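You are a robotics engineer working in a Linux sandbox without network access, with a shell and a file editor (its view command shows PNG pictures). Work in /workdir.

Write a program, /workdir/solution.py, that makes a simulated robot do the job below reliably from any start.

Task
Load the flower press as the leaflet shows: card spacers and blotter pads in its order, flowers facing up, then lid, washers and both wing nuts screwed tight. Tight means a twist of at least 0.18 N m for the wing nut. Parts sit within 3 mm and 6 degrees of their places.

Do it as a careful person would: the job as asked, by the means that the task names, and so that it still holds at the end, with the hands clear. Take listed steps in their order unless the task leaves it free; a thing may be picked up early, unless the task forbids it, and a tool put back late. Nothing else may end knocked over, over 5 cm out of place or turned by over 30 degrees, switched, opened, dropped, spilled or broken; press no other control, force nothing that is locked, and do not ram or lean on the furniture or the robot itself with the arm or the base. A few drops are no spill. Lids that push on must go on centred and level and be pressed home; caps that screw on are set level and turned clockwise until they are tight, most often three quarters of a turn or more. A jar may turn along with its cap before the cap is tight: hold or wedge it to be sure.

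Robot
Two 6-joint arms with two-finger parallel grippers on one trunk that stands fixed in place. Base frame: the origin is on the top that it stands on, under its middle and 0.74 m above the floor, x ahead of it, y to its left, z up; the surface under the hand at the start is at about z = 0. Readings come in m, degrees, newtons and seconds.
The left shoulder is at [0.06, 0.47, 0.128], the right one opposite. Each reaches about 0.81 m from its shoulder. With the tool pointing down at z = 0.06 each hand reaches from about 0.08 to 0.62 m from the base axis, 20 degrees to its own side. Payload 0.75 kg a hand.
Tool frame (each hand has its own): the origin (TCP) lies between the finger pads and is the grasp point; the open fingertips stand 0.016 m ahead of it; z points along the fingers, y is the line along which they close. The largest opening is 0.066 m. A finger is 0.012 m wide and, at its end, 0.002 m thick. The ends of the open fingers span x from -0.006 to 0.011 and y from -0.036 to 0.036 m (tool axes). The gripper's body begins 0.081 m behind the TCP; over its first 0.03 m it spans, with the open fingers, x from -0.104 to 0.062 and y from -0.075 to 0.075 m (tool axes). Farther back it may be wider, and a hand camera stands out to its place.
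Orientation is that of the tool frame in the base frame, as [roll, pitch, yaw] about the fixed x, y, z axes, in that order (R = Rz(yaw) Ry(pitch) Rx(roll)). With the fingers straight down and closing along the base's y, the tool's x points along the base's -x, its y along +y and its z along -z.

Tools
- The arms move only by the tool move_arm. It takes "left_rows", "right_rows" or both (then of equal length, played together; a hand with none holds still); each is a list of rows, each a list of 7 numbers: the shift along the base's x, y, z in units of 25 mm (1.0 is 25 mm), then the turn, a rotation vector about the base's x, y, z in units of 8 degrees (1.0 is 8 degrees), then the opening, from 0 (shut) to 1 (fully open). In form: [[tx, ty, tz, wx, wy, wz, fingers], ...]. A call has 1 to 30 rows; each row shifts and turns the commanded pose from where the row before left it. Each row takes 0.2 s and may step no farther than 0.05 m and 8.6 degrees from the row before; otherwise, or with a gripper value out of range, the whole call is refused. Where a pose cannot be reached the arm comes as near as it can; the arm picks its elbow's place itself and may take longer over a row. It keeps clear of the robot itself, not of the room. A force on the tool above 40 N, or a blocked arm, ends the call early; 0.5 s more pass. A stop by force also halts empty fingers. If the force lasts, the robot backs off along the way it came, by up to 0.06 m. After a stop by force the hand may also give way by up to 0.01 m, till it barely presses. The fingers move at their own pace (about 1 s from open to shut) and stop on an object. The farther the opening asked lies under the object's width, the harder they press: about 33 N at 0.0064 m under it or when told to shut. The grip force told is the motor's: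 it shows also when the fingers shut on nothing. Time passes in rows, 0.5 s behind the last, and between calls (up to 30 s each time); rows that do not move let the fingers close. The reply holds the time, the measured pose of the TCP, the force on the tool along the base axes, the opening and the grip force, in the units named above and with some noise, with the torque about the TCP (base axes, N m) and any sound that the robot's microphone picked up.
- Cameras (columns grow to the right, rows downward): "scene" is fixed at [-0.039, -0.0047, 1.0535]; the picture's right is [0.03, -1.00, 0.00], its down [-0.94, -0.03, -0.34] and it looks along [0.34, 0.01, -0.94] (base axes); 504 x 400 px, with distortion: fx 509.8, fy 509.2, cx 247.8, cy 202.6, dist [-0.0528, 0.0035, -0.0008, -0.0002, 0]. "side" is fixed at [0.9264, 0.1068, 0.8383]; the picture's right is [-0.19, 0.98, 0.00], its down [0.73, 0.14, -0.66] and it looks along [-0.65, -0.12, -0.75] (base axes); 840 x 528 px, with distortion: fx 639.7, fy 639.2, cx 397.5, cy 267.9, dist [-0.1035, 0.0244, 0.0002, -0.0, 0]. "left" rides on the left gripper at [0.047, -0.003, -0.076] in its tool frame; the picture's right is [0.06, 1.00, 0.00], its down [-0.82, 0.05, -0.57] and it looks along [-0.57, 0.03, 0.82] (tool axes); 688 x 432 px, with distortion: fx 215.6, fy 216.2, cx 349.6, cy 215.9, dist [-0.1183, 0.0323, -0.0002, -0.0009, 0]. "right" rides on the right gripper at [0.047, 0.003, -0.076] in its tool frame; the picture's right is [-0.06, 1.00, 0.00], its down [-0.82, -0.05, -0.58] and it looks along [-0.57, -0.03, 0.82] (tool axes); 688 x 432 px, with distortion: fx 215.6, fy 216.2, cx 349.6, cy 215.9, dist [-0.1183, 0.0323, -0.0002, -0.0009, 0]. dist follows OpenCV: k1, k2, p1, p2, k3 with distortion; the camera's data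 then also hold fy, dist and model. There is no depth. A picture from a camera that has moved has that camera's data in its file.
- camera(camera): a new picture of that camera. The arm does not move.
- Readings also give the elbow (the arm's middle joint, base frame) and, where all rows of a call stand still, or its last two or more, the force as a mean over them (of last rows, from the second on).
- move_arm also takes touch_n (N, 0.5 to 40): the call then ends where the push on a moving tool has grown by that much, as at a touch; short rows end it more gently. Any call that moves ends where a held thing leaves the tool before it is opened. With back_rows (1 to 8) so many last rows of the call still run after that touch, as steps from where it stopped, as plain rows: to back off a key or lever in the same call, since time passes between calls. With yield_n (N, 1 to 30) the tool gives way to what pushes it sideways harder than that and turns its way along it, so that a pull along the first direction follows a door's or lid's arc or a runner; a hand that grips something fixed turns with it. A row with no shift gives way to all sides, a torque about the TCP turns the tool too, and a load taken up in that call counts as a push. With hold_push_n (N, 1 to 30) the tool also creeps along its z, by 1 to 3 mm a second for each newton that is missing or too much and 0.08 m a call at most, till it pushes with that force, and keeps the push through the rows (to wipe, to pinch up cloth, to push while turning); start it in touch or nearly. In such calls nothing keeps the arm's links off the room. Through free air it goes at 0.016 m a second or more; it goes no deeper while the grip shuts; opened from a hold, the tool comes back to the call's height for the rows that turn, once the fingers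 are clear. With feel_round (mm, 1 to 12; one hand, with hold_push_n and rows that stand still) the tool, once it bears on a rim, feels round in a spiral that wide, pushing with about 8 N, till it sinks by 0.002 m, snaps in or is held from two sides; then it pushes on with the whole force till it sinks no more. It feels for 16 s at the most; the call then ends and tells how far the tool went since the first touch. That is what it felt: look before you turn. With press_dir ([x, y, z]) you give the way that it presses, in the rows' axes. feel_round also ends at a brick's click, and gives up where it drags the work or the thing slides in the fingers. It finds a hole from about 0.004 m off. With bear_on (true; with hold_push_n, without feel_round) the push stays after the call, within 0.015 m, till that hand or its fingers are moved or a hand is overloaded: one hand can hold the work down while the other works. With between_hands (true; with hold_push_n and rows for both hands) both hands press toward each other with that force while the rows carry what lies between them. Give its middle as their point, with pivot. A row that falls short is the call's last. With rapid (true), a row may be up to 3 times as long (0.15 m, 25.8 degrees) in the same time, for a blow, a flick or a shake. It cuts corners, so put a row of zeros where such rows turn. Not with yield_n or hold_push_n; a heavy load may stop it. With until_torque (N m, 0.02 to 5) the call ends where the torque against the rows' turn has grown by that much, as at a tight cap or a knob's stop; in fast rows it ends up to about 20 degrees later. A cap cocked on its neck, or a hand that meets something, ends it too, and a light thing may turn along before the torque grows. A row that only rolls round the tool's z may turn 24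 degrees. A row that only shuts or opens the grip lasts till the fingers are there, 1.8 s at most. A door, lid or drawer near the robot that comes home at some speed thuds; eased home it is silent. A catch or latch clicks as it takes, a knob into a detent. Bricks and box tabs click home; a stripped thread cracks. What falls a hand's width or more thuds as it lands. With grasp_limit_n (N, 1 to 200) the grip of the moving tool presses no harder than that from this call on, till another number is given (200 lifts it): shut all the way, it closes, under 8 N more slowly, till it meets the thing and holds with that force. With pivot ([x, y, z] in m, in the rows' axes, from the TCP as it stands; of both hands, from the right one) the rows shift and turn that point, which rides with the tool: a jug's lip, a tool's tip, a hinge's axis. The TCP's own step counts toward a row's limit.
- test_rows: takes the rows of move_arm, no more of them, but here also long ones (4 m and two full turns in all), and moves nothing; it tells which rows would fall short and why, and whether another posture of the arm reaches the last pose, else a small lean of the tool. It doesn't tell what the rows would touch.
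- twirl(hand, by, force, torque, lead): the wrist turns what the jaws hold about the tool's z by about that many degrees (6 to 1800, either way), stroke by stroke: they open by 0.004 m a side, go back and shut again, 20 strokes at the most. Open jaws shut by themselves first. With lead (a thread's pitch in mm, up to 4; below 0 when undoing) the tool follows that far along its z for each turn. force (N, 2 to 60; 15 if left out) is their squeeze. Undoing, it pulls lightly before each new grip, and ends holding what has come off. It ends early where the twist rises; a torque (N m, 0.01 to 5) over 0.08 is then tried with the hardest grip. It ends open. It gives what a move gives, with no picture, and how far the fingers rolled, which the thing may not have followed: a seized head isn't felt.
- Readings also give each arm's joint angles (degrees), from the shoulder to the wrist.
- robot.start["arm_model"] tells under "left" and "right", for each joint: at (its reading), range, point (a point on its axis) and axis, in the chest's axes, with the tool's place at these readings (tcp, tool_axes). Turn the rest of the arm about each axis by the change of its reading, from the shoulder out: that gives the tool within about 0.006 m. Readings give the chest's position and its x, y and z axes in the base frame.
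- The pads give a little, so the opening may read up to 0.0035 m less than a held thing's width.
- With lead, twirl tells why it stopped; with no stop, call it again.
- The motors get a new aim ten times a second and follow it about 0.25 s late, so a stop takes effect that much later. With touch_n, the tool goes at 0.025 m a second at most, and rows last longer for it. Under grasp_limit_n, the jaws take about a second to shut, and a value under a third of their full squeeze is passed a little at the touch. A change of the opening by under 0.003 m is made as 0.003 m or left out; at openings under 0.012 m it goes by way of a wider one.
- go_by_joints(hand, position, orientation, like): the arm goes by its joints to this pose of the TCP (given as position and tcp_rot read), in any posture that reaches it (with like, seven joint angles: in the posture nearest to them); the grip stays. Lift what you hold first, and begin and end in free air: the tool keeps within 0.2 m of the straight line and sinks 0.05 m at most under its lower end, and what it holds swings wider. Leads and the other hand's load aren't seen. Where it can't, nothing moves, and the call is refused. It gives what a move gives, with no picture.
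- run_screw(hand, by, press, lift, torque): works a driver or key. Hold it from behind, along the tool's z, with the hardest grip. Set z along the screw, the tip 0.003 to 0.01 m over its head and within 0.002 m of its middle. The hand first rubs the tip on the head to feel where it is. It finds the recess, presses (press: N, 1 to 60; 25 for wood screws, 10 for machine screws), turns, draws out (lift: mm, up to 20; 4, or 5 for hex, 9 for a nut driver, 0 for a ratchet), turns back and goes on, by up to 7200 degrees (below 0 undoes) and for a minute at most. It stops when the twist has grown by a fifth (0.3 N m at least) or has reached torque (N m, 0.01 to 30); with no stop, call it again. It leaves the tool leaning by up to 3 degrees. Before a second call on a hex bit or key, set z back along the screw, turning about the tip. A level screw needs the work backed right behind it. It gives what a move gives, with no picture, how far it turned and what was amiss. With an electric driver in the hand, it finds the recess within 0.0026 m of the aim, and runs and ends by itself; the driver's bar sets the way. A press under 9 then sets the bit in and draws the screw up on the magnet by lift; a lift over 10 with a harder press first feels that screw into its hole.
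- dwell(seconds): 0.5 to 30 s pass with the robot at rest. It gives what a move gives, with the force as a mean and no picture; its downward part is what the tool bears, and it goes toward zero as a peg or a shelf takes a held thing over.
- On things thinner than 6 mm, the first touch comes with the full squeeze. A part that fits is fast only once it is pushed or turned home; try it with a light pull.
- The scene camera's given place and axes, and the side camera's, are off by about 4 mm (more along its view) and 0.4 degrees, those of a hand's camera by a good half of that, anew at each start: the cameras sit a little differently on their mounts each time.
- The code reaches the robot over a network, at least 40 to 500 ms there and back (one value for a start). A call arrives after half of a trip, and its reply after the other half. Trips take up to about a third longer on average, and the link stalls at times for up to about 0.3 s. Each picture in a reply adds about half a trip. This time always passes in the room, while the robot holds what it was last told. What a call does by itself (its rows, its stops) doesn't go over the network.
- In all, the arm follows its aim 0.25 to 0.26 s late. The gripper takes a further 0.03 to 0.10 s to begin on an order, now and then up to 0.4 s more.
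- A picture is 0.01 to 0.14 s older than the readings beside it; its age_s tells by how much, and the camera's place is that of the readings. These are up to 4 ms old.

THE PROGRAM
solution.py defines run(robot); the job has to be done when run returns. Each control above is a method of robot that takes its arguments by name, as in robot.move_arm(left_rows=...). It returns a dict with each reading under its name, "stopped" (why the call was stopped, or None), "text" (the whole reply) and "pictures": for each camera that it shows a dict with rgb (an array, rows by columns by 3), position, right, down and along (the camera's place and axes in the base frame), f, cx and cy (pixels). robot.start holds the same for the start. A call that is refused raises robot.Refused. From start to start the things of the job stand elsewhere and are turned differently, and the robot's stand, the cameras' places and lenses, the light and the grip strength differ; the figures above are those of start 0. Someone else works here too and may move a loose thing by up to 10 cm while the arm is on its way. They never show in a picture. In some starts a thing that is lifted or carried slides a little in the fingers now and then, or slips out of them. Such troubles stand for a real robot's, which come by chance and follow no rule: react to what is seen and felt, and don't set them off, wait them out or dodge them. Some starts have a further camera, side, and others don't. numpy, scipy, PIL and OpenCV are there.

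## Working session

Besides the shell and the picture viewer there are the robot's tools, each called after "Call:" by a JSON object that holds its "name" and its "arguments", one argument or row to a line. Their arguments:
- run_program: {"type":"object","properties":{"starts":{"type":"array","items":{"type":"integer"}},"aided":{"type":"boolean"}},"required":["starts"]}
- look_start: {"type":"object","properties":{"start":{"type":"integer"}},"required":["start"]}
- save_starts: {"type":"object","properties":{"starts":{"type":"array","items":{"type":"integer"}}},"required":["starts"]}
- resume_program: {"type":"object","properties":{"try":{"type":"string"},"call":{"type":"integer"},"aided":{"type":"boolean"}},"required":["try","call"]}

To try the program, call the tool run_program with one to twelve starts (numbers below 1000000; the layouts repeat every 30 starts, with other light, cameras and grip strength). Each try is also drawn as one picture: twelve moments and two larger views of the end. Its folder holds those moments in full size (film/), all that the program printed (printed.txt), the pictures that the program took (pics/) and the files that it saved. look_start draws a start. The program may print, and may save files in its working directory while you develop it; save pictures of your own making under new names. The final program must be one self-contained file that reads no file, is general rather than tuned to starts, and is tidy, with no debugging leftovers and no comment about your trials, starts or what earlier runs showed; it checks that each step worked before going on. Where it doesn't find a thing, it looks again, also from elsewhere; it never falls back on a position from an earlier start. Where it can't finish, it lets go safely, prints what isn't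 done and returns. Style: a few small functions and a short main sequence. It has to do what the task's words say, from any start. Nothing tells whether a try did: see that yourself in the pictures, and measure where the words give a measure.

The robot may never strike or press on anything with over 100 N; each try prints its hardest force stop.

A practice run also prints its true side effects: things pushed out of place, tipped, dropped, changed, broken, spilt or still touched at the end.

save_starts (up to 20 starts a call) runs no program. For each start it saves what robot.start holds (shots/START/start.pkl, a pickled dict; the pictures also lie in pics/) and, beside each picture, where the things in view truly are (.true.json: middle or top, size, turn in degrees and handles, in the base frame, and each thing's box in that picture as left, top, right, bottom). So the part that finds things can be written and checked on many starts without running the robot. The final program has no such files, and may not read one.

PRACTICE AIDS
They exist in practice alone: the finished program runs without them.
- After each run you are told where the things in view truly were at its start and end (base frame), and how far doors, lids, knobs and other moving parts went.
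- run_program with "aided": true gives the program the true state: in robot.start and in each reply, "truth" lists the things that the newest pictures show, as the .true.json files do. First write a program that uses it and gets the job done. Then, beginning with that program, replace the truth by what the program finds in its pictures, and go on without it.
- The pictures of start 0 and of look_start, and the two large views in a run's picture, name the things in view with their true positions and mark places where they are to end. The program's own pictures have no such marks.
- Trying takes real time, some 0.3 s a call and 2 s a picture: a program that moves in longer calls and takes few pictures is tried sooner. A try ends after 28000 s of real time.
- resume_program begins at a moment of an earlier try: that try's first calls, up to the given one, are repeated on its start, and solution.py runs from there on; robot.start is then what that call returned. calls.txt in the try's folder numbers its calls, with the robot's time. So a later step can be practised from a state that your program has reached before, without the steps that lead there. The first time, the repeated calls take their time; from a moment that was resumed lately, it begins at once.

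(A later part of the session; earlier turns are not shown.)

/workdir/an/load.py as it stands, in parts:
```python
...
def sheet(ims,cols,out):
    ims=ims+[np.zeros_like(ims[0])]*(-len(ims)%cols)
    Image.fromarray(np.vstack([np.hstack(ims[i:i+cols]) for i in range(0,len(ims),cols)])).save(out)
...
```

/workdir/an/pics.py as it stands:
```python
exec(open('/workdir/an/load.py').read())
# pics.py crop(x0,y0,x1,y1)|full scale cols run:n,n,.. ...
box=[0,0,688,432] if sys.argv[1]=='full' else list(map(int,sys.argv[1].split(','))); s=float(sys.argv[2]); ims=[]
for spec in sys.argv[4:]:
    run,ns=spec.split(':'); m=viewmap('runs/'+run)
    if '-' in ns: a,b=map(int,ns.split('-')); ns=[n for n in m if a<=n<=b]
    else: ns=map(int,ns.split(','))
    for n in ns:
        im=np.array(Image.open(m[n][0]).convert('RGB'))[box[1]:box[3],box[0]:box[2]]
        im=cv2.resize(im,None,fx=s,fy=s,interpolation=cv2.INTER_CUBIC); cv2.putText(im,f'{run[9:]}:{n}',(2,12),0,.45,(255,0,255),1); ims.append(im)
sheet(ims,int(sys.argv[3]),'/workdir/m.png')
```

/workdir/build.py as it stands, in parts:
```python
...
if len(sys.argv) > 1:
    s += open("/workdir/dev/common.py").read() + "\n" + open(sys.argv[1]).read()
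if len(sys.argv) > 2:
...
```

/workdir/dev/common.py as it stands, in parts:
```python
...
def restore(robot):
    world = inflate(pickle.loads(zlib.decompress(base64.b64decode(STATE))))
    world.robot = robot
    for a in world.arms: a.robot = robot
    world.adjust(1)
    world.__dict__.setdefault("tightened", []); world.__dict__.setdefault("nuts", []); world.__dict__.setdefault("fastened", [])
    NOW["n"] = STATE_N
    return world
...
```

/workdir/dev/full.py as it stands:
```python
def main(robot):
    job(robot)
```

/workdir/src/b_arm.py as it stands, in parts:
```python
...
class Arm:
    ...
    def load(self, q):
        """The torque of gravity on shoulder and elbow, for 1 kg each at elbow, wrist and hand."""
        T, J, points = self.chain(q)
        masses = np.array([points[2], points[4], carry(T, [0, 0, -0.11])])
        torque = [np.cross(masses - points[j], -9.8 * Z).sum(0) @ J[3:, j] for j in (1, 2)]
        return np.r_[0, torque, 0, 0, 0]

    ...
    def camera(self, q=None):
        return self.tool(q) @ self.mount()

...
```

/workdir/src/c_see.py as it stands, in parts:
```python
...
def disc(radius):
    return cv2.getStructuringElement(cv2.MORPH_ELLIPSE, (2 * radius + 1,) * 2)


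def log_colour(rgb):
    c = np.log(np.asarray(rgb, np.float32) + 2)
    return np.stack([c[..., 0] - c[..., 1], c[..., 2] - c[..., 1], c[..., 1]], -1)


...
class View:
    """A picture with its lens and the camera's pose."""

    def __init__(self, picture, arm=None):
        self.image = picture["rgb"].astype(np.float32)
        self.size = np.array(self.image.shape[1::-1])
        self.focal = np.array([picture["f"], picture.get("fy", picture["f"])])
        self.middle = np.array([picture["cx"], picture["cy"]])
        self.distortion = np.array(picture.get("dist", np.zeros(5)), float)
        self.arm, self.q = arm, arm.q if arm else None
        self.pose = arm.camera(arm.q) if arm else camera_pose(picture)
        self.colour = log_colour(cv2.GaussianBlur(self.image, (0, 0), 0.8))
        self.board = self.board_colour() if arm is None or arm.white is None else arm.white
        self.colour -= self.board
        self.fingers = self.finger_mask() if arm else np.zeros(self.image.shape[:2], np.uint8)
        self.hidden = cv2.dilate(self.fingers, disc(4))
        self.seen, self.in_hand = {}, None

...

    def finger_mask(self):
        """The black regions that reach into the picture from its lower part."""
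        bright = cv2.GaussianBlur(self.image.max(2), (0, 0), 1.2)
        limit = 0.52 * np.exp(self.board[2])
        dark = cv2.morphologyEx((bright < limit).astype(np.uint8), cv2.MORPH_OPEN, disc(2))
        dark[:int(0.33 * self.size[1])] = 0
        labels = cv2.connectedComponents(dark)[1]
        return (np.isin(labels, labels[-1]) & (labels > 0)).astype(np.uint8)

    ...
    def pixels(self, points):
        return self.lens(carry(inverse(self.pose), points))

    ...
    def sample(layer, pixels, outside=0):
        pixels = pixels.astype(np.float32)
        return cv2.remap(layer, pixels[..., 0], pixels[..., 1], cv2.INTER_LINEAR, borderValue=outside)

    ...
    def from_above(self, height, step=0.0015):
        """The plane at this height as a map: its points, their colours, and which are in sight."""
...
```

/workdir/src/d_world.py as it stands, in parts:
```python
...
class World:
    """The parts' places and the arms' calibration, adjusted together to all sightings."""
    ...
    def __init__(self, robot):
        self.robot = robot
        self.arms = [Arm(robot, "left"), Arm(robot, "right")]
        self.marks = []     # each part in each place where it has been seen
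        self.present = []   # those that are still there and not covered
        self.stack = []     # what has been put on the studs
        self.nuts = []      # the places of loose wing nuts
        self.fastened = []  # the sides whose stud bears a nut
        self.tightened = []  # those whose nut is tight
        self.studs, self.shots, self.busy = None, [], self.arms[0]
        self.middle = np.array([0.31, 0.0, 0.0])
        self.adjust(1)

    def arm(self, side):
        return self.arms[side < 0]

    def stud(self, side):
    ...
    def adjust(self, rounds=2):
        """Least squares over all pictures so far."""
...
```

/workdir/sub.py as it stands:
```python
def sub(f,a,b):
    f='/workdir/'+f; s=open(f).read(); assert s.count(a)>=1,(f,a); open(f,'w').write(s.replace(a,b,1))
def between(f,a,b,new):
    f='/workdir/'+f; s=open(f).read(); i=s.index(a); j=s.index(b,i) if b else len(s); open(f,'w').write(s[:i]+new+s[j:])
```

View /workdir/m.png

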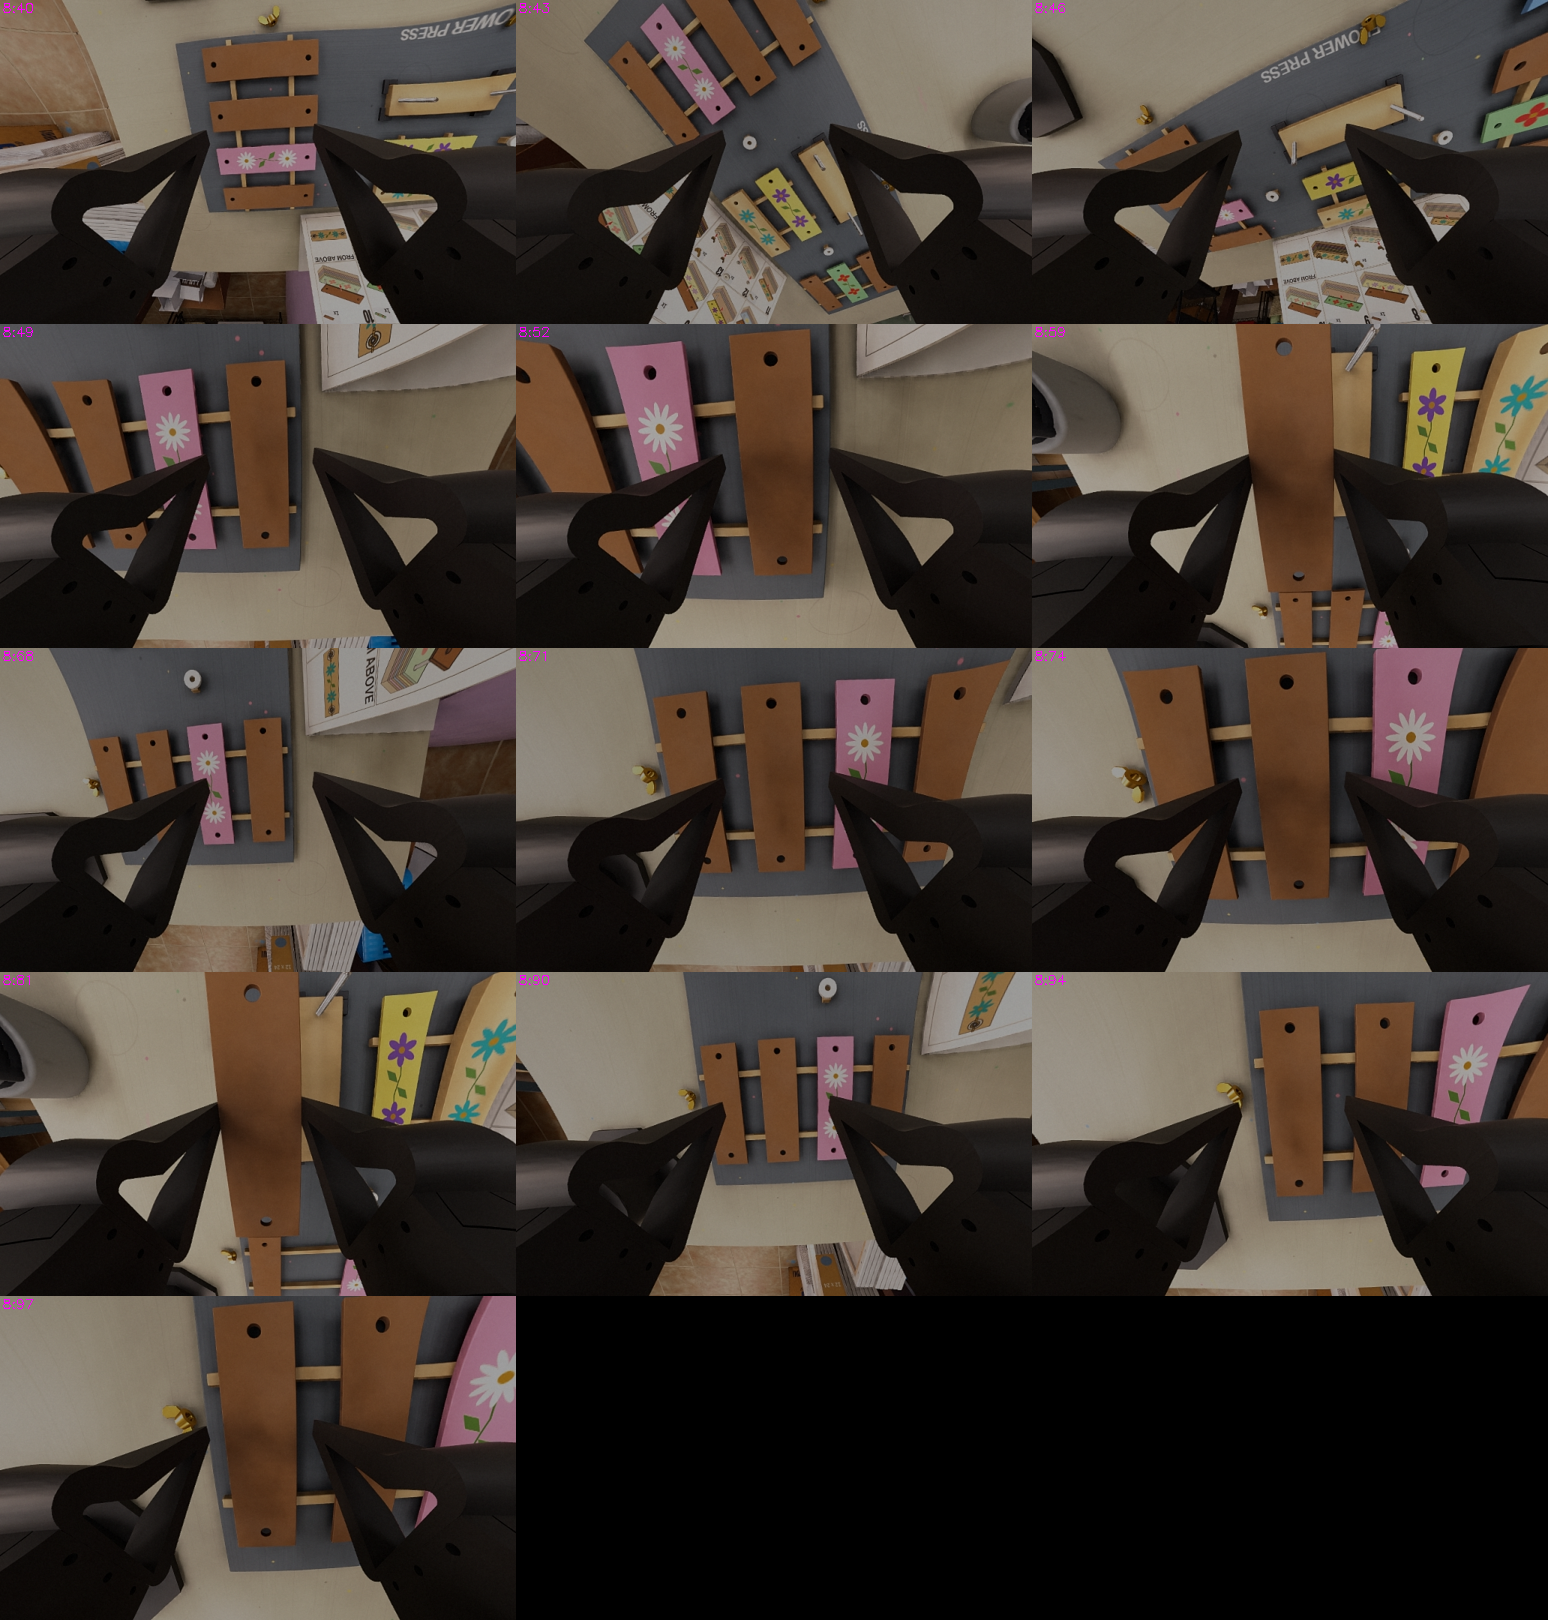

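```bash
cd /workdir; grep -n "white" src/*.py | head; cat > an/boards.py <<'E'
import pickle,sys,glob,numpy as np
np.set_printoptions(precision=2,suppress=True,linewidth=200)
for run in sorted(glob.glob('/workdir/runs/'+sys.argv[1]+'*')):
    calls,views,start=pickle.load(open(run+'/calls.pkl','rb'))
    for name in ('left','right'):
        b=np.array([v[4] for v in views if v[1]==name])
        if len(sys.argv)>2:
            for v in views:
                if v[1]==name: print(name,v[0],v[4],np.exp(v[4][2]).round())
        else:
            print(run[-12:],name,len(b),'first7',np.median(b[:7],0),'r',np.percentile(b[:,0],[0,10,50,90,100]),'b',np.percentile(b[:,1],[0,10,50,90,100]),'g',np.exp(np.percentile(b[:,2],[0,10,50,90,100])).round())
E
python3 an/boards.py 021; python3 an/boards.py 021_start8 v
```

```text
src/a_base.py:38:    "table": ((0.12, -0.22), (0.06, -0.17), 0.49), "white": ((0.09, -0.10), (0.0, -0.03), 0.75),
src/b_arm.py:24:        self.opening, self.held, self.white = FULL_OPENING, None, None
src/c_see.py:42:        self.board = self.board_colour() if arm is None or arm.white is None else arm.white
src/c_see.py:116:        self.colour = {"lid": "wood", "base": "wood", "washer": "white"}.get(kind, kind)
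src/c_see.py:283:    for name in ("card", "pink", "blue", "yellow", "green", "wood", "white"):
src/c_see.py:284:        mask = names == name if name != "white" else np.isin(names, ("white", "table")) & (colour[..., 2] > 0.25)
src/c_see.py:286:        if name != "white":
src/c_see.py:295:            if name == "white":
/021_start10 left 52 first7 [-0.06  0.06  4.85] r [-0.07 -0.07 -0.06 -0.06 -0.05] b [0.05 0.05 0.06 0.06 0.07] g [103. 109. 120. 135. 146.]
/021_start10 right 79 first7 [-0.06  0.11  4.83] r [-0.06 -0.06 -0.05 -0.05  0.01] b [0.03 0.1  0.11 0.11 0.12] g [103. 108. 120. 130. 135.]
/021_start11 left 61 first7 [-0.07  0.1   4.95] r [-0.08 -0.07 -0.07 -0.07 -0.06] b [0.09 0.09 0.09 0.1  0.1 ] g [105. 121. 130. 142. 150.]
/021_start11 right 67 first7 [-0.08  0.09  4.77] r [-0.09 -0.08 -0.08 -0.07 -0.01] b [0.04 0.09 0.09 0.09 0.1 ] g [ 92. 104. 117. 125. 131.]
/021_start14 left 73 first7 [0.02 0.01 4.57] r [-0.22  0.02  0.02  0.03  0.06] b [-0.04 -0.01  0.    0.01  0.17] g [ 70.  83.  92. 102. 147.]
/021_start14 right 56 first7 [-0.02  0.03  4.62] r [-0.03 -0.02 -0.01 -0.    0.04] b [-0.05 -0.01  0.02  0.03  0.04] g [ 74.  88.  97. 104. 115.]
/021_start17 left 81 first7 [-0.06  0.03  4.73] r [-0.07 -0.07 -0.07 -0.06  0.06] b [-0.19  0.03  0.03  0.04  0.04] g [ 74.  93. 101. 113. 154.]
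/021_start17 right 72 first7 [-0.04  0.03  4.68] r [-0.05 -0.05 -0.04 -0.04  0.03] b [-0.05  0.02  0.02  0.03  0.03] g [ 72.  84.  95. 107. 112.]
/021_start21 left 76 first7 [-0.07  0.11  4.9 ] r [-0.08 -0.08 -0.07 -0.07 -0.06] b [0.09 0.1  0.11 0.11 0.11] g [103. 114. 127. 139. 143.]
/021_start21 right 68 first7 [-0.03  0.08  4.66] r [-0.04 -0.03 -0.03 -0.03 -0.02] b [0.07 0.07 0.07 0.08 0.08] g [ 89.  95. 105. 113. 118.]
/021_start27 left 58 first7 [0.02 0.02 4.55] r [0.01 0.02 0.02 0.03 0.04] b [0.   0.02 0.03 0.03 0.03] g [ 69.  75.  85.  94. 101.]
/021_start27 right 68 first7 [-0.05  0.11  4.61] r [-0.05 -0.05 -0.04 -0.04  0.02] b [0.02 0.1  0.11 0.11 0.12] g [ 77.  83.  91. 102. 110.]
s/021_start3 left 63 first7 [-0.04 -0.    4.57] r [-0.04 -0.04 -0.04 -0.03  0.08] b [-0.21 -0.01 -0.    0.    0.01] g [ 76.  84.  90. 102. 157.]
s/021_start3 right 62 first7 [-0.06  0.03  4.48] r [-0.06 -0.06 -0.05 -0.05 -0.04] b [0.01 0.02 0.02 0.03 0.04] g [71. 80. 87. 93. 95.]
s/021_start4 left 68 first7 [-0.06  0.04  4.68] r [-0.07 -0.06 -0.06 -0.06 -0.04] b [0.02 0.04 0.04 0.05 0.05] g [ 81.  94. 101. 110. 117.]
s/021_start4 right 63 first7 [-0.02  0.03  4.6 ] r [-0.03 -0.02 -0.02 -0.01  0.06] b [-0.04  0.02  0.03  0.03  0.04] g [ 86.  91. 100. 107. 115.]
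s/021_start5 left 55 first7 [-0.06  0.03  4.56] r [-0.07 -0.07 -0.07 -0.06 -0.05] b [0.03 0.03 0.03 0.03 0.04] g [ 74.  82.  89.  98. 110.]
s/021_start5 right 82 first7 [-0.05  0.02  4.47] r [-0.05 -0.05 -0.04 -0.04  0.04] b [-0.05  0.01  0.02  0.02  0.03] g [72. 77. 85. 91. 97.]
s/021_start6 left 43 first7 [-0.01  0.06  4.76] r [-0.02 -0.01 -0.01 -0.    0.01] b [0.05 0.06 0.06 0.06 0.07] g [ 87. 103. 115. 124. 136.]
s/021_start6 right 60 first7 [0.02 0.03 4.78] r [0.02 0.02 0.03 0.03 0.04] b [0.02 0.02 0.02 0.03 0.04] g [ 98. 109. 124. 132. 135.]
s/021_start8 left 7 first7 [-0.03  0.03  4.94] r [-0.03 -0.03 -0.03 -0.02 -0.02] b [0.02 0.03 0.03 0.03 0.03] g [127. 132. 140. 145. 147.]
s/021_start8 right 29 first7 [-0.01  0.04  4.3 ] r [-0.02 -0.01 -0.    0.07  0.07] b [-0.14 -0.13  0.04  0.04  0.05] g [ 63.  65.  73. 136. 142.]
s/021_start9 left 52 first7 [ 0.03 -0.02  4.43] r [0.02 0.03 0.03 0.04 0.05] b [-0.02 -0.02 -0.02 -0.02 -0.01] g [63. 76. 82. 92. 98.]
s/021_start9 right 78 first7 [ 0.16 -0.1   4.4 ] r [0.16 0.16 0.17 0.18 0.2 ] b [-0.11 -0.11 -0.1  -0.1  -0.09] g [62. 71. 80. 86. 98.]
left 6 [-0.03  0.03  4.91] 135.0
left 9 [-0.02  0.03  4.85] 127.0
left 12 [-0.03  0.03  4.97] 143.0
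left 15 [-0.03  0.03  4.99] 147.0
left 18 [-0.02  0.02  4.92] 137.0
left 21 [-0.03  0.03  4.97] 143.0
left 24 [-0.03  0.03  4.94] 140.0
right 28 [-0.01  0.04  4.3 ] 74.0
right 31 [-0.01  0.04  4.33] 76.0
right 34 [-0.01  0.04  4.22] 68.0
right 37 [-0.    0.04  4.27] 72.0
right 40 [-0.01  0.05  4.33] 76.0
right 43 [-0.01  0.04  4.23] 69.0
right 46 [-0.02  0.05  4.31] 74.0
right 49 [0.01 0.04 4.29] 73.0
right 52 [0.01 0.03 4.24] 69.0
right 59 [ 0.07 -0.13  4.96] 142.0
right 68 [-0.    0.04  4.27] 72.0
right 71 [-0.    0.04  4.17] 65.0
right 74 [0.01 0.04 4.14] 63.0
right 81 [ 0.07 -0.13  4.95] 142.0
right 90 [-0.01  0.04  4.27] 71.0
right 94 [-0.    0.04  4.24] 69.0
right 97 [ 0.06 -0.12  4.9 ] 135.0
right 105 [-0.01  0.04  4.34] 77.0
right 109 [-0.    0.04  4.25] 70.0
right 112 [ 0.06 -0.12  4.91] 136.0
right 120 [-0.01  0.04  4.33] 76.0
right 124 [-0.    0.04  4.2 ] 66.0
right 127 [0.01 0.03 4.18] 66.0
right 134 [ 0.07 -0.14  4.8 ] 121.0
right 143 [-0.01  0.04  4.33] 76.0
right 147 [-0.    0.04  4.17] 64.0
right 150 [0.01 0.04 4.2 ] 67.0
right 157 [ 0.07 -0.13  4.91] 136.0
right 166 [-0.01  0.04  4.31] 74.0
```

```bash
cd /workdir; ls shots | wc -l; ls shots/0 shots/0/pics; cat > an/expo.py <<'E'
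exec(open('/workdir/an/load.py').read())
out=[]
for f in sorted(glob.glob('/workdir/shots/*/start.pkl'),key=lambda f:int(f.split('/')[-2])):
    s=pickle.load(open(f,'rb'))
    for name in ('left','right'):
        v=View(s['pictures'][name])
        pts,col,vis=v.from_above(0.012,0.003)
        m=vis&(pts[...,0]>.25)&(pts[...,0]<.46)&(abs(pts[...,1])<.35)&(v.pixels(pts)[...,1]<170)
        c=col[m]+v.board
        c=c[np.abs(c[:,:2]-v.board[:2]).max(1)<0.06]
        out.append((f.split('/')[-2],name[0],np.exp(v.board[2]),v.board[0],v.board[1],len(c)/max(m.sum(),1),np.exp(np.median(c[:,2])) if len(c) else 0))
out.sort(key=lambda o:o[2])
for o in out[:8]+out[-8:]: print('%s %s %.0f %.2f %.2f share %.2f %.0f'%o)
print(len(out),np.percentile([o[3] for o in out],[0,5,50,95,100]),np.percentile([o[4] for o in out],[0,5,50,95,100]), np.percentile([o[5] for o in out],[0,5,50]))
E
python3 an/expo.py
```

```text
40
shots/0:
pics
start.pkl

shots/0/pics:
000_left.json
000_left.png
000_left.true.json
000_right.json
000_right.png
000_right.true.json
000_scene.json
000_scene.png
000_scene.true.json
000_side.json
000_side.png
000_side.true.json
8 r 62 -0.02 0.05 share 0.57 60
9 l 83 0.03 -0.02 share 0.54 81
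27 l 84 0.02 0.02 share 0.39 88
7 r 88 -0.05 0.06 share 0.39 84
3 r 89 -0.06 0.03 share 0.57 87
22 l 89 -0.05 0.12 share 0.59 89
5 l 89 -0.07 0.03 share 0.52 89
14 l 89 0.02 0.01 share 0.43 91
15 l 133 -0.03 0.04 share 0.64 131
32 r 135 -0.04 0.02 share 0.58 137
31 r 135 -0.07 0.07 share 0.56 134
12 r 137 -0.02 0.01 share 0.58 134
21 l 141 -0.07 0.11 share 0.59 147
31 l 141 -0.06 0.05 share 0.60 141
8 l 143 -0.02 0.03 share 0.59 139
35 l 144 -0.00 0.05 share 0.53 142
80 [-0.12 -0.09 -0.04  0.03  0.16] [-0.09 -0.01  0.04  0.11  0.13] [0.39 0.47 0.57]
```

Call:
{"name": "save_starts", "arguments": {
  "starts": [100,101,102,103,104,105,106,107,108,109,110,111,112,113,114,115,116,117,118,119]
}}

```text
shots/100: start.pkl, pics/000_scene.true.json, pics/000_right.true.json, pics/000_left.true.json, pics/000_side.true.json
shots/101: start.pkl, pics/000_scene.true.json, pics/000_right.true.json, pics/000_left.true.json, pics/000_side.true.json
shots/102: start.pkl, pics/000_scene.true.json, pics/000_right.true.json, pics/000_left.true.json, pics/000_side.true.json
shots/103: start.pkl, pics/000_scene.true.json, pics/000_right.true.json, pics/000_left.true.json, pics/000_side.true.json
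shots/104: start.pkl, pics/000_scene.true.json, pics/000_right.true.json, pics/000_left.true.json, pics/000_side.true.json
shots/105: start.pkl, pics/000_scene.true.json, pics/000_right.true.json, pics/000_left.true.json, pics/000_side.true.json
shots/106: start.pkl, pics/000_scene.true.json, pics/000_right.true.json, pics/000_left.true.json, pics/000_side.true.json
shots/107: start.pkl, pics/000_scene.true.json, pics/000_right.true.json, pics/000_left.true.json, pics/000_side.true.json
shots/108: start.pkl, pics/000_scene.true.json, pics/000_right.true.json, pics/000_left.true.json, pics/000_side.true.json
shots/109: start.pkl, pics/000_scene.true.json, pics/000_right.true.json, pics/000_left.true.json, pics/000_side.true.json
shots/110: start.pkl, pics/000_scene.true.json, pics/000_right.true.json, pics/000_left.true.json, pics/000_side.true.json
shots/111: start.pkl, pics/000_scene.true.json, pics/000_right.true.json, pics/000_left.true.json, pics/000_side.true.json
shots/112: start.pkl, pics/000_scene.true.json, pics/000_right.true.json, pics/000_left.true.json, pics/000_side.true.json
shots/113: start.pkl, pics/000_scene.true.json, pics/000_right.true.json, pics/000_left.true.json, pics/000_side.true.json
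shots/114: start.pkl, pics/000_scene.true.json, pics/000_right.true.json, pics/000_left.true.json, pics/000_side.true.json
shots/115: start.pkl, pics/000_scene.true.json, pics/000_right.true.json, pics/000_left.true.json, pics/000_side.true.json
shots/116: start.pkl, pics/000_scene.true.json, pics/000_right.true.json, pics/000_left.true.json, pics/000_side.true.json
shots/117: start.pkl, pics/000_scene.true.json, pics/000_right.true.json, pics/000_left.true.json, pics/000_side.true.json
shots/118: start.pkl, pics/000_scene.true.json, pics/000_right.true.json, pics/000_left.true.json, pics/000_side.true.json
shots/119: start.pkl, pics/000_scene.true.json, pics/000_right.true.json, pics/000_left.true.json, pics/000_side.true.json
```

Call:
{"name": "save_starts", "arguments": {
  "starts": [120,121,122,123,124,125,126,127,128,129,130,131,132,133,134,135,136,137,138,139]
}}

```text
shots/120: start.pkl, pics/000_scene.true.json, pics/000_right.true.json, pics/000_left.true.json, pics/000_side.true.json
shots/121: start.pkl, pics/000_scene.true.json, pics/000_right.true.json, pics/000_left.true.json, pics/000_side.true.json
shots/122: start.pkl, pics/000_scene.true.json, pics/000_right.true.json, pics/000_left.true.json, pics/000_side.true.json
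shots/123: start.pkl, pics/000_scene.true.json, pics/000_right.true.json, pics/000_left.true.json, pics/000_side.true.json
shots/124: start.pkl, pics/000_scene.true.json, pics/000_right.true.json, pics/000_left.true.json, pics/000_side.true.json
shots/125: start.pkl, pics/000_scene.true.json, pics/000_right.true.json, pics/000_left.true.json, pics/000_side.true.json
shots/126: start.pkl, pics/000_scene.true.json, pics/000_right.true.json, pics/000_left.true.json, pics/000_side.true.json
shots/127: start.pkl, pics/000_scene.true.json, pics/000_right.true.json, pics/000_left.true.json, pics/000_side.true.json
shots/128: start.pkl, pics/000_scene.true.json, pics/000_right.true.json, pics/000_left.true.json, pics/000_side.true.json
shots/129: start.pkl, pics/000_scene.true.json, pics/000_right.true.json, pics/000_left.true.json, pics/000_side.true.json
shots/130: start.pkl, pics/000_scene.true.json, pics/000_right.true.json, pics/000_left.true.json, pics/000_side.true.json
shots/131: start.pkl, pics/000_scene.true.json, pics/000_right.true.json, pics/000_left.true.json, pics/000_side.true.json
shots/132: start.pkl, pics/000_scene.true.json, pics/000_right.true.json, pics/000_left.true.json, pics/000_side.true.json
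shots/133: start.pkl, pics/000_scene.true.json, pics/000_right.true.json, pics/000_left.true.json, pics/000_side.true.json
shots/134: start.pkl, pics/000_scene.true.json, pics/000_right.true.json, pics/000_left.true.json, pics/000_side.true.json
shots/135: start.pkl, pics/000_scene.true.json, pics/000_right.true.json, pics/000_left.true.json, pics/000_side.true.json
shots/136: start.pkl, pics/000_scene.true.json, pics/000_right.true.json, pics/000_left.true.json, pics/000_side.true.json
shots/137: start.pkl, pics/000_scene.true.json, pics/000_right.true.json, pics/000_left.true.json, pics/000_side.true.json
shots/138: start.pkl, pics/000_scene.true.json, pics/000_right.true.json, pics/000_left.true.json, pics/000_side.true.json
shots/139: start.pkl, pics/000_scene.true.json, pics/000_right.true.json, pics/000_left.true.json, pics/000_side.true.json
```

Call:
{"name": "save_starts", "arguments": {
  "starts": [140,141,142,143,144,145,146,147,148,149,150,151,152,153,154,155,156,157,158,159]
}}

```text
shots/140: start.pkl, pics/000_scene.true.json, pics/000_right.true.json, pics/000_left.true.json, pics/000_side.true.json
shots/141: start.pkl, pics/000_scene.true.json, pics/000_right.true.json, pics/000_left.true.json, pics/000_side.true.json
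shots/142: start.pkl, pics/000_scene.true.json, pics/000_right.true.json, pics/000_left.true.json, pics/000_side.true.json
shots/143: start.pkl, pics/000_scene.true.json, pics/000_right.true.json, pics/000_left.true.json, pics/000_side.true.json
shots/144: start.pkl, pics/000_scene.true.json, pics/000_right.true.json, pics/000_left.true.json, pics/000_side.true.json
shots/145: start.pkl, pics/000_scene.true.json, pics/000_right.true.json, pics/000_left.true.json, pics/000_side.true.json
shots/146: start.pkl, pics/000_scene.true.json, pics/000_right.true.json, pics/000_left.true.json, pics/000_side.true.json
shots/147: start.pkl, pics/000_scene.true.json, pics/000_right.true.json, pics/000_left.true.json, pics/000_side.true.json
shots/148: start.pkl, pics/000_scene.true.json, pics/000_right.true.json, pics/000_left.true.json, pics/000_side.true.json
shots/149: start.pkl, pics/000_scene.true.json, pics/000_right.true.json, pics/000_left.true.json, pics/000_side.true.json
shots/150: start.pkl, pics/000_scene.true.json, pics/000_right.true.json, pics/000_left.true.json, pics/000_side.true.json
shots/151: start.pkl, pics/000_scene.true.json, pics/000_right.true.json, pics/000_left.true.json, pics/000_side.true.json
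shots/152: start.pkl, pics/000_scene.true.json, pics/000_right.true.json, pics/000_left.true.json, pics/000_side.true.json
shots/153: start.pkl, pics/000_scene.true.json, pics/000_right.true.json, pics/000_left.true.json, pics/000_side.true.json
shots/154: start.pkl, pics/000_scene.true.json, pics/000_right.true.json, pics/000_left.true.json, pics/000_side.true.json
shots/155: start.pkl, pics/000_scene.true.json, pics/000_right.true.json, pics/000_left.true.json, pics/000_side.true.json
shots/156: start.pkl, pics/000_scene.true.json, pics/000_right.true.json, pics/000_left.true.json, pics/000_side.true.json
shots/157: start.pkl, pics/000_scene.true.json, pics/000_right.true.json, pics/000_left.true.json, pics/000_side.true.json
shots/158: start.pkl, pics/000_scene.true.json, pics/000_right.true.json, pics/000_left.true.json, pics/000_side.true.json
shots/159: start.pkl, pics/000_scene.true.json, pics/000_right.true.json, pics/000_left.true.json, pics/000_side.true.json
```

```bash
cd /workdir; cat sub.py; python3 - <<'E'
from sub import *
sub('src/c_see.py','''    def __init__(self, picture, arm=None):
''','''    def __init__(self, picture, arm):
''')
between('src/c_see.py','''        self.arm, self.q = arm, arm.q if arm else None''','''    def finger_mask(self):''','''        self.arm, self.q, self.pose = arm, arm.q, arm.camera()
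        self.colour = log_colour(cv2.GaussianBlur(self.image, (0, 0), 0.8))
        if arm.grey is None:
            arm.grey = self.commonest_grey()
        self.board = self.board_colour(arm.grey)
        self.colour -= self.board
        self.fingers = self.finger_mask()
        self.hidden = cv2.dilate(self.fingers, disc(4))
        self.seen, self.in_hand = {}, None

    def commonest_grey(self):
        """The board's colour to this camera: that of most of the work area, as far as the fingers leave it free."""
        x, y = np.meshgrid(np.arange(0.24, 0.47, 0.005), np.arange(-0.35, 0.35, 0.005))
        pixels = self.pixels(np.dstack([x, y, 0 * x]))
        c = self.sample(self.colour, pixels)[np.all((pixels > 0) & (pixels < self.size * [1, 0.39] - 1), -1)]
        c = c[np.abs(c[:, 1] - c[:, 0]) < 0.55]
        alike = np.all(np.abs(c[:, None] - c) < [0.03, 0.03, 0.2], -1)
        return np.median(c[alike[alike.sum(1).argmax()]], axis=0)

    def board_colour(self, grey):
        """The board's colour in this picture, in which the hand may shade it."""
        c = self.colour[::3, ::3].reshape(-1, 3)
        c = c[np.all(np.abs(c - grey) < [0.04, 0.04, 0.4], -1)]
        return np.r_[grey[:2], np.median(c[:, 2])] if len(c) > 1000 else grey

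''')
sub('src/b_arm.py','self.opening, self.held, self.white =','self.opening, self.held, self.grey =')
sub('src/d_world.py','''        self.adjust(1)

    def arm(''','''        self.adjust(1)
        for arm in self.arms:
            View(robot.start["pictures"][arm.name], arm)

    def arm(''')
E
sed -n 28,66p src/c_see.py
```

```text
def sub(f,a,b):
    f='/workdir/'+f; s=open(f).read(); assert s.count(a)>=1,(f,a); open(f,'w').write(s.replace(a,b,1))
def between(f,a,b,new):
    f='/workdir/'+f; s=open(f).read(); i=s.index(a); j=s.index(b,i) if b else len(s); open(f,'w').write(s[:i]+new+s[j:])


class View:
    """A picture with its lens and the camera's pose."""

    def __init__(self, picture, arm):
        self.image = picture["rgb"].astype(np.float32)
        self.size = np.array(self.image.shape[1::-1])
        self.focal = np.array([picture["f"], picture.get("fy", picture["f"])])
        self.middle = np.array([picture["cx"], picture["cy"]])
        self.distortion = np.array(picture.get("dist", np.zeros(5)), float)
        self.arm, self.q, self.pose = arm, arm.q, arm.camera()
        self.colour = log_colour(cv2.GaussianBlur(self.image, (0, 0), 0.8))
        if arm.grey is None:
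            arm.grey = self.commonest_grey()
        self.board = self.board_colour(arm.grey)
        self.colour -= self.board
        self.fingers = self.finger_mask()
        self.hidden = cv2.dilate(self.fingers, disc(4))
        self.seen, self.in_hand = {}, None

    def commonest_grey(self):
        """The board's colour to this camera: that of most of the work area, as far as the fingers leave it free."""
        x, y = np.meshgrid(np.arange(0.24, 0.47, 0.005), np.arange(-0.35, 0.35, 0.005))
        pixels = self.pixels(np.dstack([x, y, 0 * x]))
        c = self.sample(self.colour, pixels)[np.all((pixels > 0) & (pixels < self.size * [1, 0.39] - 1), -1)]
        c = c[np.abs(c[:, 1] - c[:, 0]) < 0.55]
        alike = np.all(np.abs(c[:, None] - c) < [0.03, 0.03, 0.2], -1)
        return np.median(c[alike[alike.sum(1).argmax()]], axis=0)

    def board_colour(self, grey):
        """The board's colour in this picture, in which the hand may shade it."""
        c = self.colour[::3, ::3].reshape(-1, 3)
        c = c[np.all(np.abs(c - grey) < [0.04, 0.04, 0.4], -1)]
        return np.r_[grey[:2], np.median(c[:, 2])] if len(c) > 1000 else grey

    def finger_mask(self):
        """The black regions that reach into the picture from its lower part."""
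        bright = cv2.GaussianBlur(self.image.max(2), (0, 0), 1.2)
```

```bash
cd /workdir; python3 - <<'E'
from sub import *
sub('src/c_see.py','''        if arm.grey is None:
            arm.grey = self.commonest_grey()
        self.board = self.board_colour(arm.grey)
''','''        self.board = self.commonest_grey() if arm.grey is None else self.board_colour(arm.grey)
''')
sub('src/d_world.py','''            View(robot.start["pictures"][arm.name], arm)
''','''            arm.grey = View(robot.start["pictures"][arm.name], arm).board
''')
sub('dev/common.py','''    world.adjust(1)
    world.__dict__''','''    world.adjust(1)
    for a in world.arms: a.__dict__.setdefault("grey", None)
    world.__dict__''')
E
python3 build.py dev/full.py; cat > an/expo.py <<'E'
exec(open('/workdir/an/load.py').read())
out=[];ims={}
class R: pass
for f in sorted(glob.glob('/workdir/shots/*/start.pkl'),key=lambda f:int(f.split('/')[-2])):
    r=R(); r.start=s=pickle.load(open(f,'rb'))
    w=World(r)
    for a in w.arms:
        v=View(s['pictures'][a.name],a)
        share=(np.abs(v.colour[:170])<[.04,.04,.3]).all(-1).mean()
        out.append((f.split('/')[-2],a.name[0],np.exp(a.grey[2]),a.grey[0],a.grey[1],share,np.exp(v.board[2]),(v.image[:170].max(2)>252).mean()))
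        ims[out[-1][:2]]=v.image.astype(np.uint8)
sel=[]
for key in (2,3,4,5):
    out.sort(key=lambda o:o[key])
    for o in out[:4]+out[-4:]: print('%s %s %.0f %.2f %.2f share %.2f %.0f sat %.2f'%o)
    print()
    if key<5: sel+=out[:2]+out[-2:]
def lab(o):
    im=cv2.resize(ims[o[:2]],None,fx=.55,fy=.55,interpolation=cv2.INTER_AREA); cv2.putText(im,o[0]+o[1],(2,14),0,.5,(255,0,255)); return im
sheet([lab(o) for o in sel],4,'/workdir/m.png')
E
python3 an/expo.py
```

```text
8 r 62 -0.02 0.05 share 0.31 62 sat 0.00
115 l 79 -0.01 0.03 share 0.22 82 sat 0.00
115 r 83 -0.03 0.06 share 0.23 90 sat 0.00
9 l 84 0.03 -0.02 share 0.33 84 sat 0.00
31 l 144 -0.06 0.05 share 0.41 145 sat 0.13
35 l 146 -0.00 0.06 share 0.30 145 sat 0.19
106 l 151 0.00 -0.03 share 0.30 158 sat 0.20
21 l 151 -0.07 0.11 share 0.36 149 sat 0.14

119 r 132 -0.13 0.11 share 0.43 134 sat 0.15
124 r 115 -0.13 0.12 share 0.36 117 sat 0.00
0 r 97 -0.12 0.10 share 0.45 98 sat 0.00
22 r 111 -0.12 0.13 share 0.24 110 sat 0.00
26 l 114 0.04 -0.01 share 0.39 113 sat 0.03
116 l 87 0.04 -0.01 share 0.29 88 sat 0.00
123 l 104 0.06 -0.01 share 0.27 102 sat 0.00
9 r 90 0.16 -0.09 share 0.40 91 sat 0.18

9 r 90 0.16 -0.09 share 0.40 91 sat 0.18
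143 l 112 0.04 -0.03 share 0.33 114 sat 0.00
121 l 95 0.02 -0.03 share 0.37 94 sat 0.00
113 l 93 0.04 -0.03 share 0.39 94 sat 0.00
22 l 92 -0.05 0.12 share 0.34 91 sat 0.00
148 r 126 -0.10 0.12 share 0.22 123 sat 0.11
19 l 116 -0.07 0.13 share 0.36 118 sat 0.03
22 r 111 -0.12 0.13 share 0.24 110 sat 0.00

7 r 91 -0.06 0.06 share 0.11 90 sat 0.00
157 r 108 -0.06 0.08 share 0.13 108 sat 0.00
125 r 93 -0.07 0.04 share 0.14 92 sat 0.00
37 l 114 -0.06 0.01 share 0.14 110 sat 0.00
152 l 123 -0.06 0.07 share 0.45 124 sat 0.05
21 r 108 -0.04 0.08 share 0.45 110 sat 0.00
32 l 115 -0.03 0.03 share 0.45 116 sat 0.00
34 l 98 -0.04 0.06 share 0.46 97 sat 0.00
```

View /workdir/m.png

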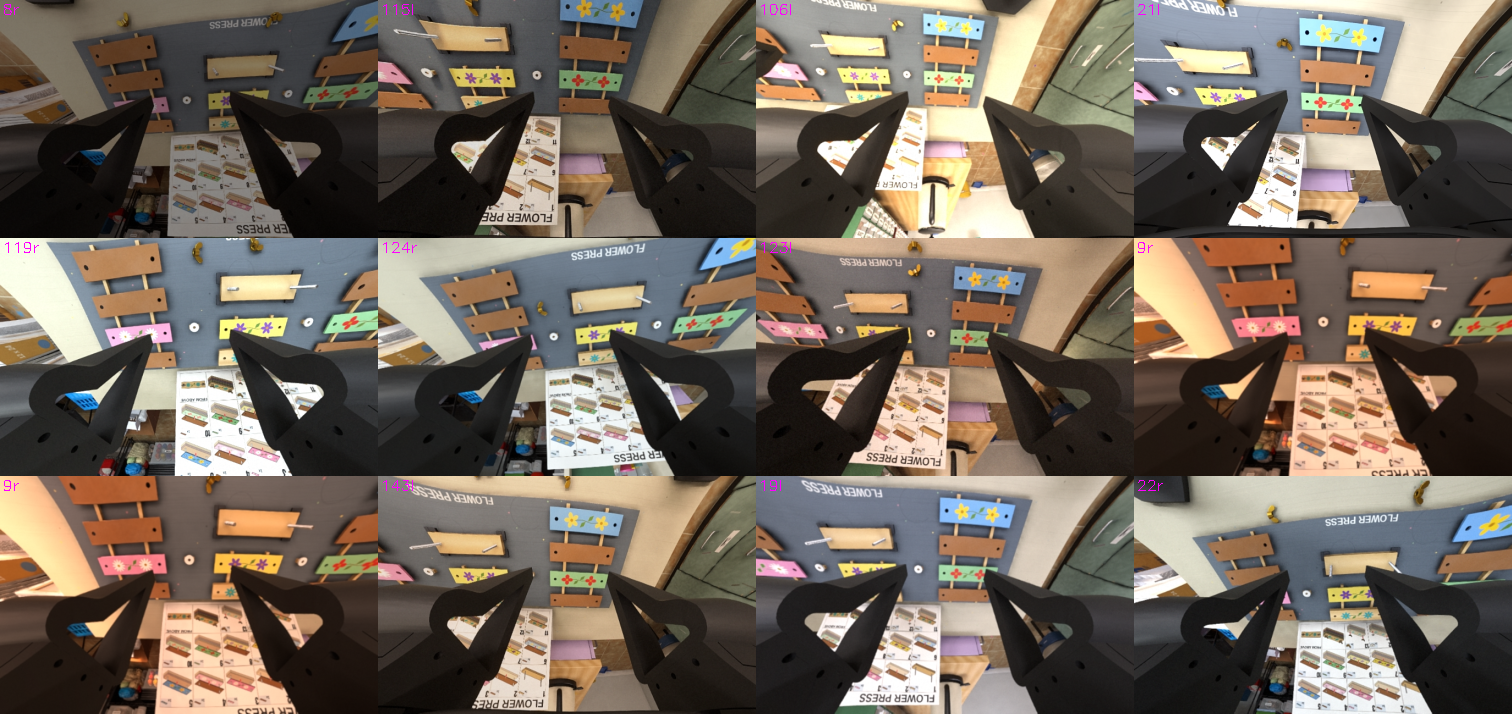

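```bash
cd /workdir; cat an/nutgrasp.py; python3 - <<'E'
import json,glob,numpy as np
for n in list(range(30))+[36,126,156,21,111,141]:
    T={}
    things=json.load(open(f'/workdir/shots/{n}/pics/000_scene.true.json'))
    things=things if isinstance(things,list) else things.get('things',things)
    b=[t for t in things if t['name']=='press base'][0]['centre']
    print(n,b[:2],[(np.round((np.array(t['centre'])-[b[0]-.105,b[1],0])*1e3).astype(int).tolist(),t.get('yaw'),t.get('tilt')) for t in things if t['name']=='wing nut'])
E
```

```text
__name__='x'
exec(open('/workdir/an/load.py').read())
import collections
log=lambda *a:None
w=load_state('runs/013_start2/state_washers_387.pkl'); w.nuts=[]; w.fastened=[]
b=w.stack[0].pose[:3,3]*[1,1,0]
for dx,dy,rest in [(-.045,-.031,(115,0)),(-.124,-.35,(98,15)),(-.125,0,(98,15)),(-.12,0,(115,0)),(-.117,-.158,(80,35)),(-.07,0,(115,0)),(-.169,.06,(98,15)),(0,.119,(115,0)),(-.13,.298,(98,15))]:
    out=[]
    for yaw in range(0,360,30):
        p=b+[dx,dy,0]; p[2]=ground(w,p); N=resting_nut(p,yaw,*rest); arm=nearest_arm(w,p)
        try:
            T,o=nut_grasp(w,arm,N)
            arm.q=arm.solve(T); arm.held=HeldNut(arm,N); arm.width=o-.01
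            boxes,points=obstacles(w),hand_points(arm.width+.012); res=[]
            for side in (-1,1):
                r='-'
                for P in [*lid_poses(w,arm,side),*table_poses(w,arm)]:
                    above=at_height(P,TRAVEL+.0007*(180-slant(P)))
                    if clear(boxes,shifted(P,.002*Z),points) and all(arm.solve(Q) is not None for Q in (P,above)):
                        r='%.0f'%slant(P@arm.held.frame()) if P[2,3]>.06 else 't'; break
                res.append(r)
            out.append('%.0f:%.0f/%.0f>%s'%(heading(N[:3,2]),wrap(heading(T[:3,1])-90-heading(N[:3,2])),180-slant(T),','.join(res)))
        except Failed: out.append('%.0f:X'%heading(N[:3,2]))
    print(dx,dy,rest,' '.join(out))
0 [0.33, -0.005] [([-20, 141, 6], 159.0, 98), ([-13, 6, 5], -90.0, 115)]
1 [0.33, -0.055] [([-29, -74, 6], -163.0, 98), ([19, -20, 17], 98.0, 115)]
2 [0.33, -0.055] [([60, -31, 17], 96.0, 115), ([-19, -350, 6], -121.0, 98)]
3 [0.33, -0.055] [([28, 110, 17], -61.0, 115), ([-21, 110, 6], 87.0, 98)]
4 [0.33, -0.055] [([108, -162, 17], -170.0, 115), ([-24, 44, 6], 42.0, 98)]
5 [0.33, -0.055] [([34, 11, 17], 111.0, 115), ([-12, -158, 8], 14.0, 82)]
6 [0.33, -0.055] [([35, -106, 17], 80.0, 115), ([-10, -6, 5], 90.0, 115)]
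7 [0.33, 0.045] [([-15, 248, 8], -5.0, 85), ([-20, -255, 6], -76.0, 98)]
8 [0.33, -0.055] [([10, 65, 17], 112.0, 115), ([-23, -272, 6], -63.0, 98)]
9 [0.33, -0.055] [([-17, -66, 7], 145.0, 91), ([36, -101, 17], 140.0, 115)]
10 [0.33, -0.055] [([7, -77, 17], 51.0, 115), ([-25, -345, 6], 130.0, 98)]
11 [0.33, -0.005] [([-41, -48, 6], 176.0, 98), ([-49, 72, 6], 157.0, 98)]
12 [0.33, -0.055] [([-16, 137, 6], 78.0, 98), ([-21, 8, 6], -78.0, 98)]
13 [0.33, -0.055] [([-15, -167, 5], -90.0, 115), ([23, 0, 17], -167.0, 115)]
14 [0.28, 0.045] [([42, -78, 17], -66.0, 115), ([103, 119, 17], 77.0, 115)]
15 [0.33, -0.055] [([-6, -81, 10], 33.0, 74), ([-53, 160, 6], 138.0, 98)]
16 [0.28, 0.045] [([46, 129, 17], 119.0, 115), ([-23, 55, 6], 2.0, 98)]
17 [0.28, -0.055] [([-28, 106, 6], -172.0, 98), ([-42, -173, 6], -138.0, 98)]
18 [0.33, -0.055] [([-35, 39, 6], 52.0, 98), ([-36, -139, 6], -96.0, 98)]
19 [0.33, -0.055] [([-39, 76, 6], 1.0, 98), ([-50, -222, 6], -128.0, 98)]
20 [0.33, 0.045] [([-18, 253, 5], 144.0, 115), ([26, -174, 17], -104.0, 115)]
21 [0.33, -0.005] [([-7, 58, 9], 153.0, 78), ([65, 170, 17], 76.0, 115)]
22 [0.33, -0.055] [([-27, 116, 6], 178.0, 98), ([-18, -189, 6], -177.0, 98)]
23 [0.33, -0.055] [([-39, 235, 6], 38.0, 98), ([-38, 63, 6], 102.0, 98)]
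24 [0.33, -0.055] [([47, -120, 17], -121.0, 115), ([-55, -303, 6], 136.0, 98)]
25 [0.28, 0.045] [([44, 26, 17], 155.0, 115), ([-14, -104, 8], 140.0, 84)]
26 [0.33, -0.055] [([14, 154, 17], 159.0, 115), ([-18, -253, 5], 1.0, 115)]
27 [0.28, -0.005] [([-25, 298, 6], 130.0, 98), ([-23, -255, 6], 108.0, 98)]
28 [0.33, -0.055] [([-64, 119, 6], -120.0, 98), ([-52, 60, 6], -110.0, 98)]
29 [0.33, -0.055] [([36, -130, 17], 179.0, 115), ([26, -18, 17], -134.0, 115)]
36 [0.33, -0.055] [([35, -106, 17], 80.0, 115), ([-10, -6, 5], 90.0, 115)]
126 [0.33, -0.055] [([35, -106, 17], 80.0, 115), ([-10, -6, 5], 90.0, 115)]
156 [0.33, -0.055] [([35, -106, 17], 80.0, 115), ([-10, -6, 5], 90.0, 115)]
21 [0.33, -0.005] [([-7, 58, 9], 153.0, 78), ([65, 170, 17], 76.0, 115)]
111 [0.33, -0.005] [([-7, 58, 9], 153.0, 78), ([65, 170, 17], 76.0, 115)]
141 [0.33, -0.005] [([-7, 58, 9], 153.0, 78), ([65, 170, 17], 76.0, 115)]
```

```bash
cd /workdir; python3 an/pics.py 200,40,500,260 1.6 3 021_start6:429 021_start21:431,445,448,501 021_start6:425
```

```text
(no output)
```

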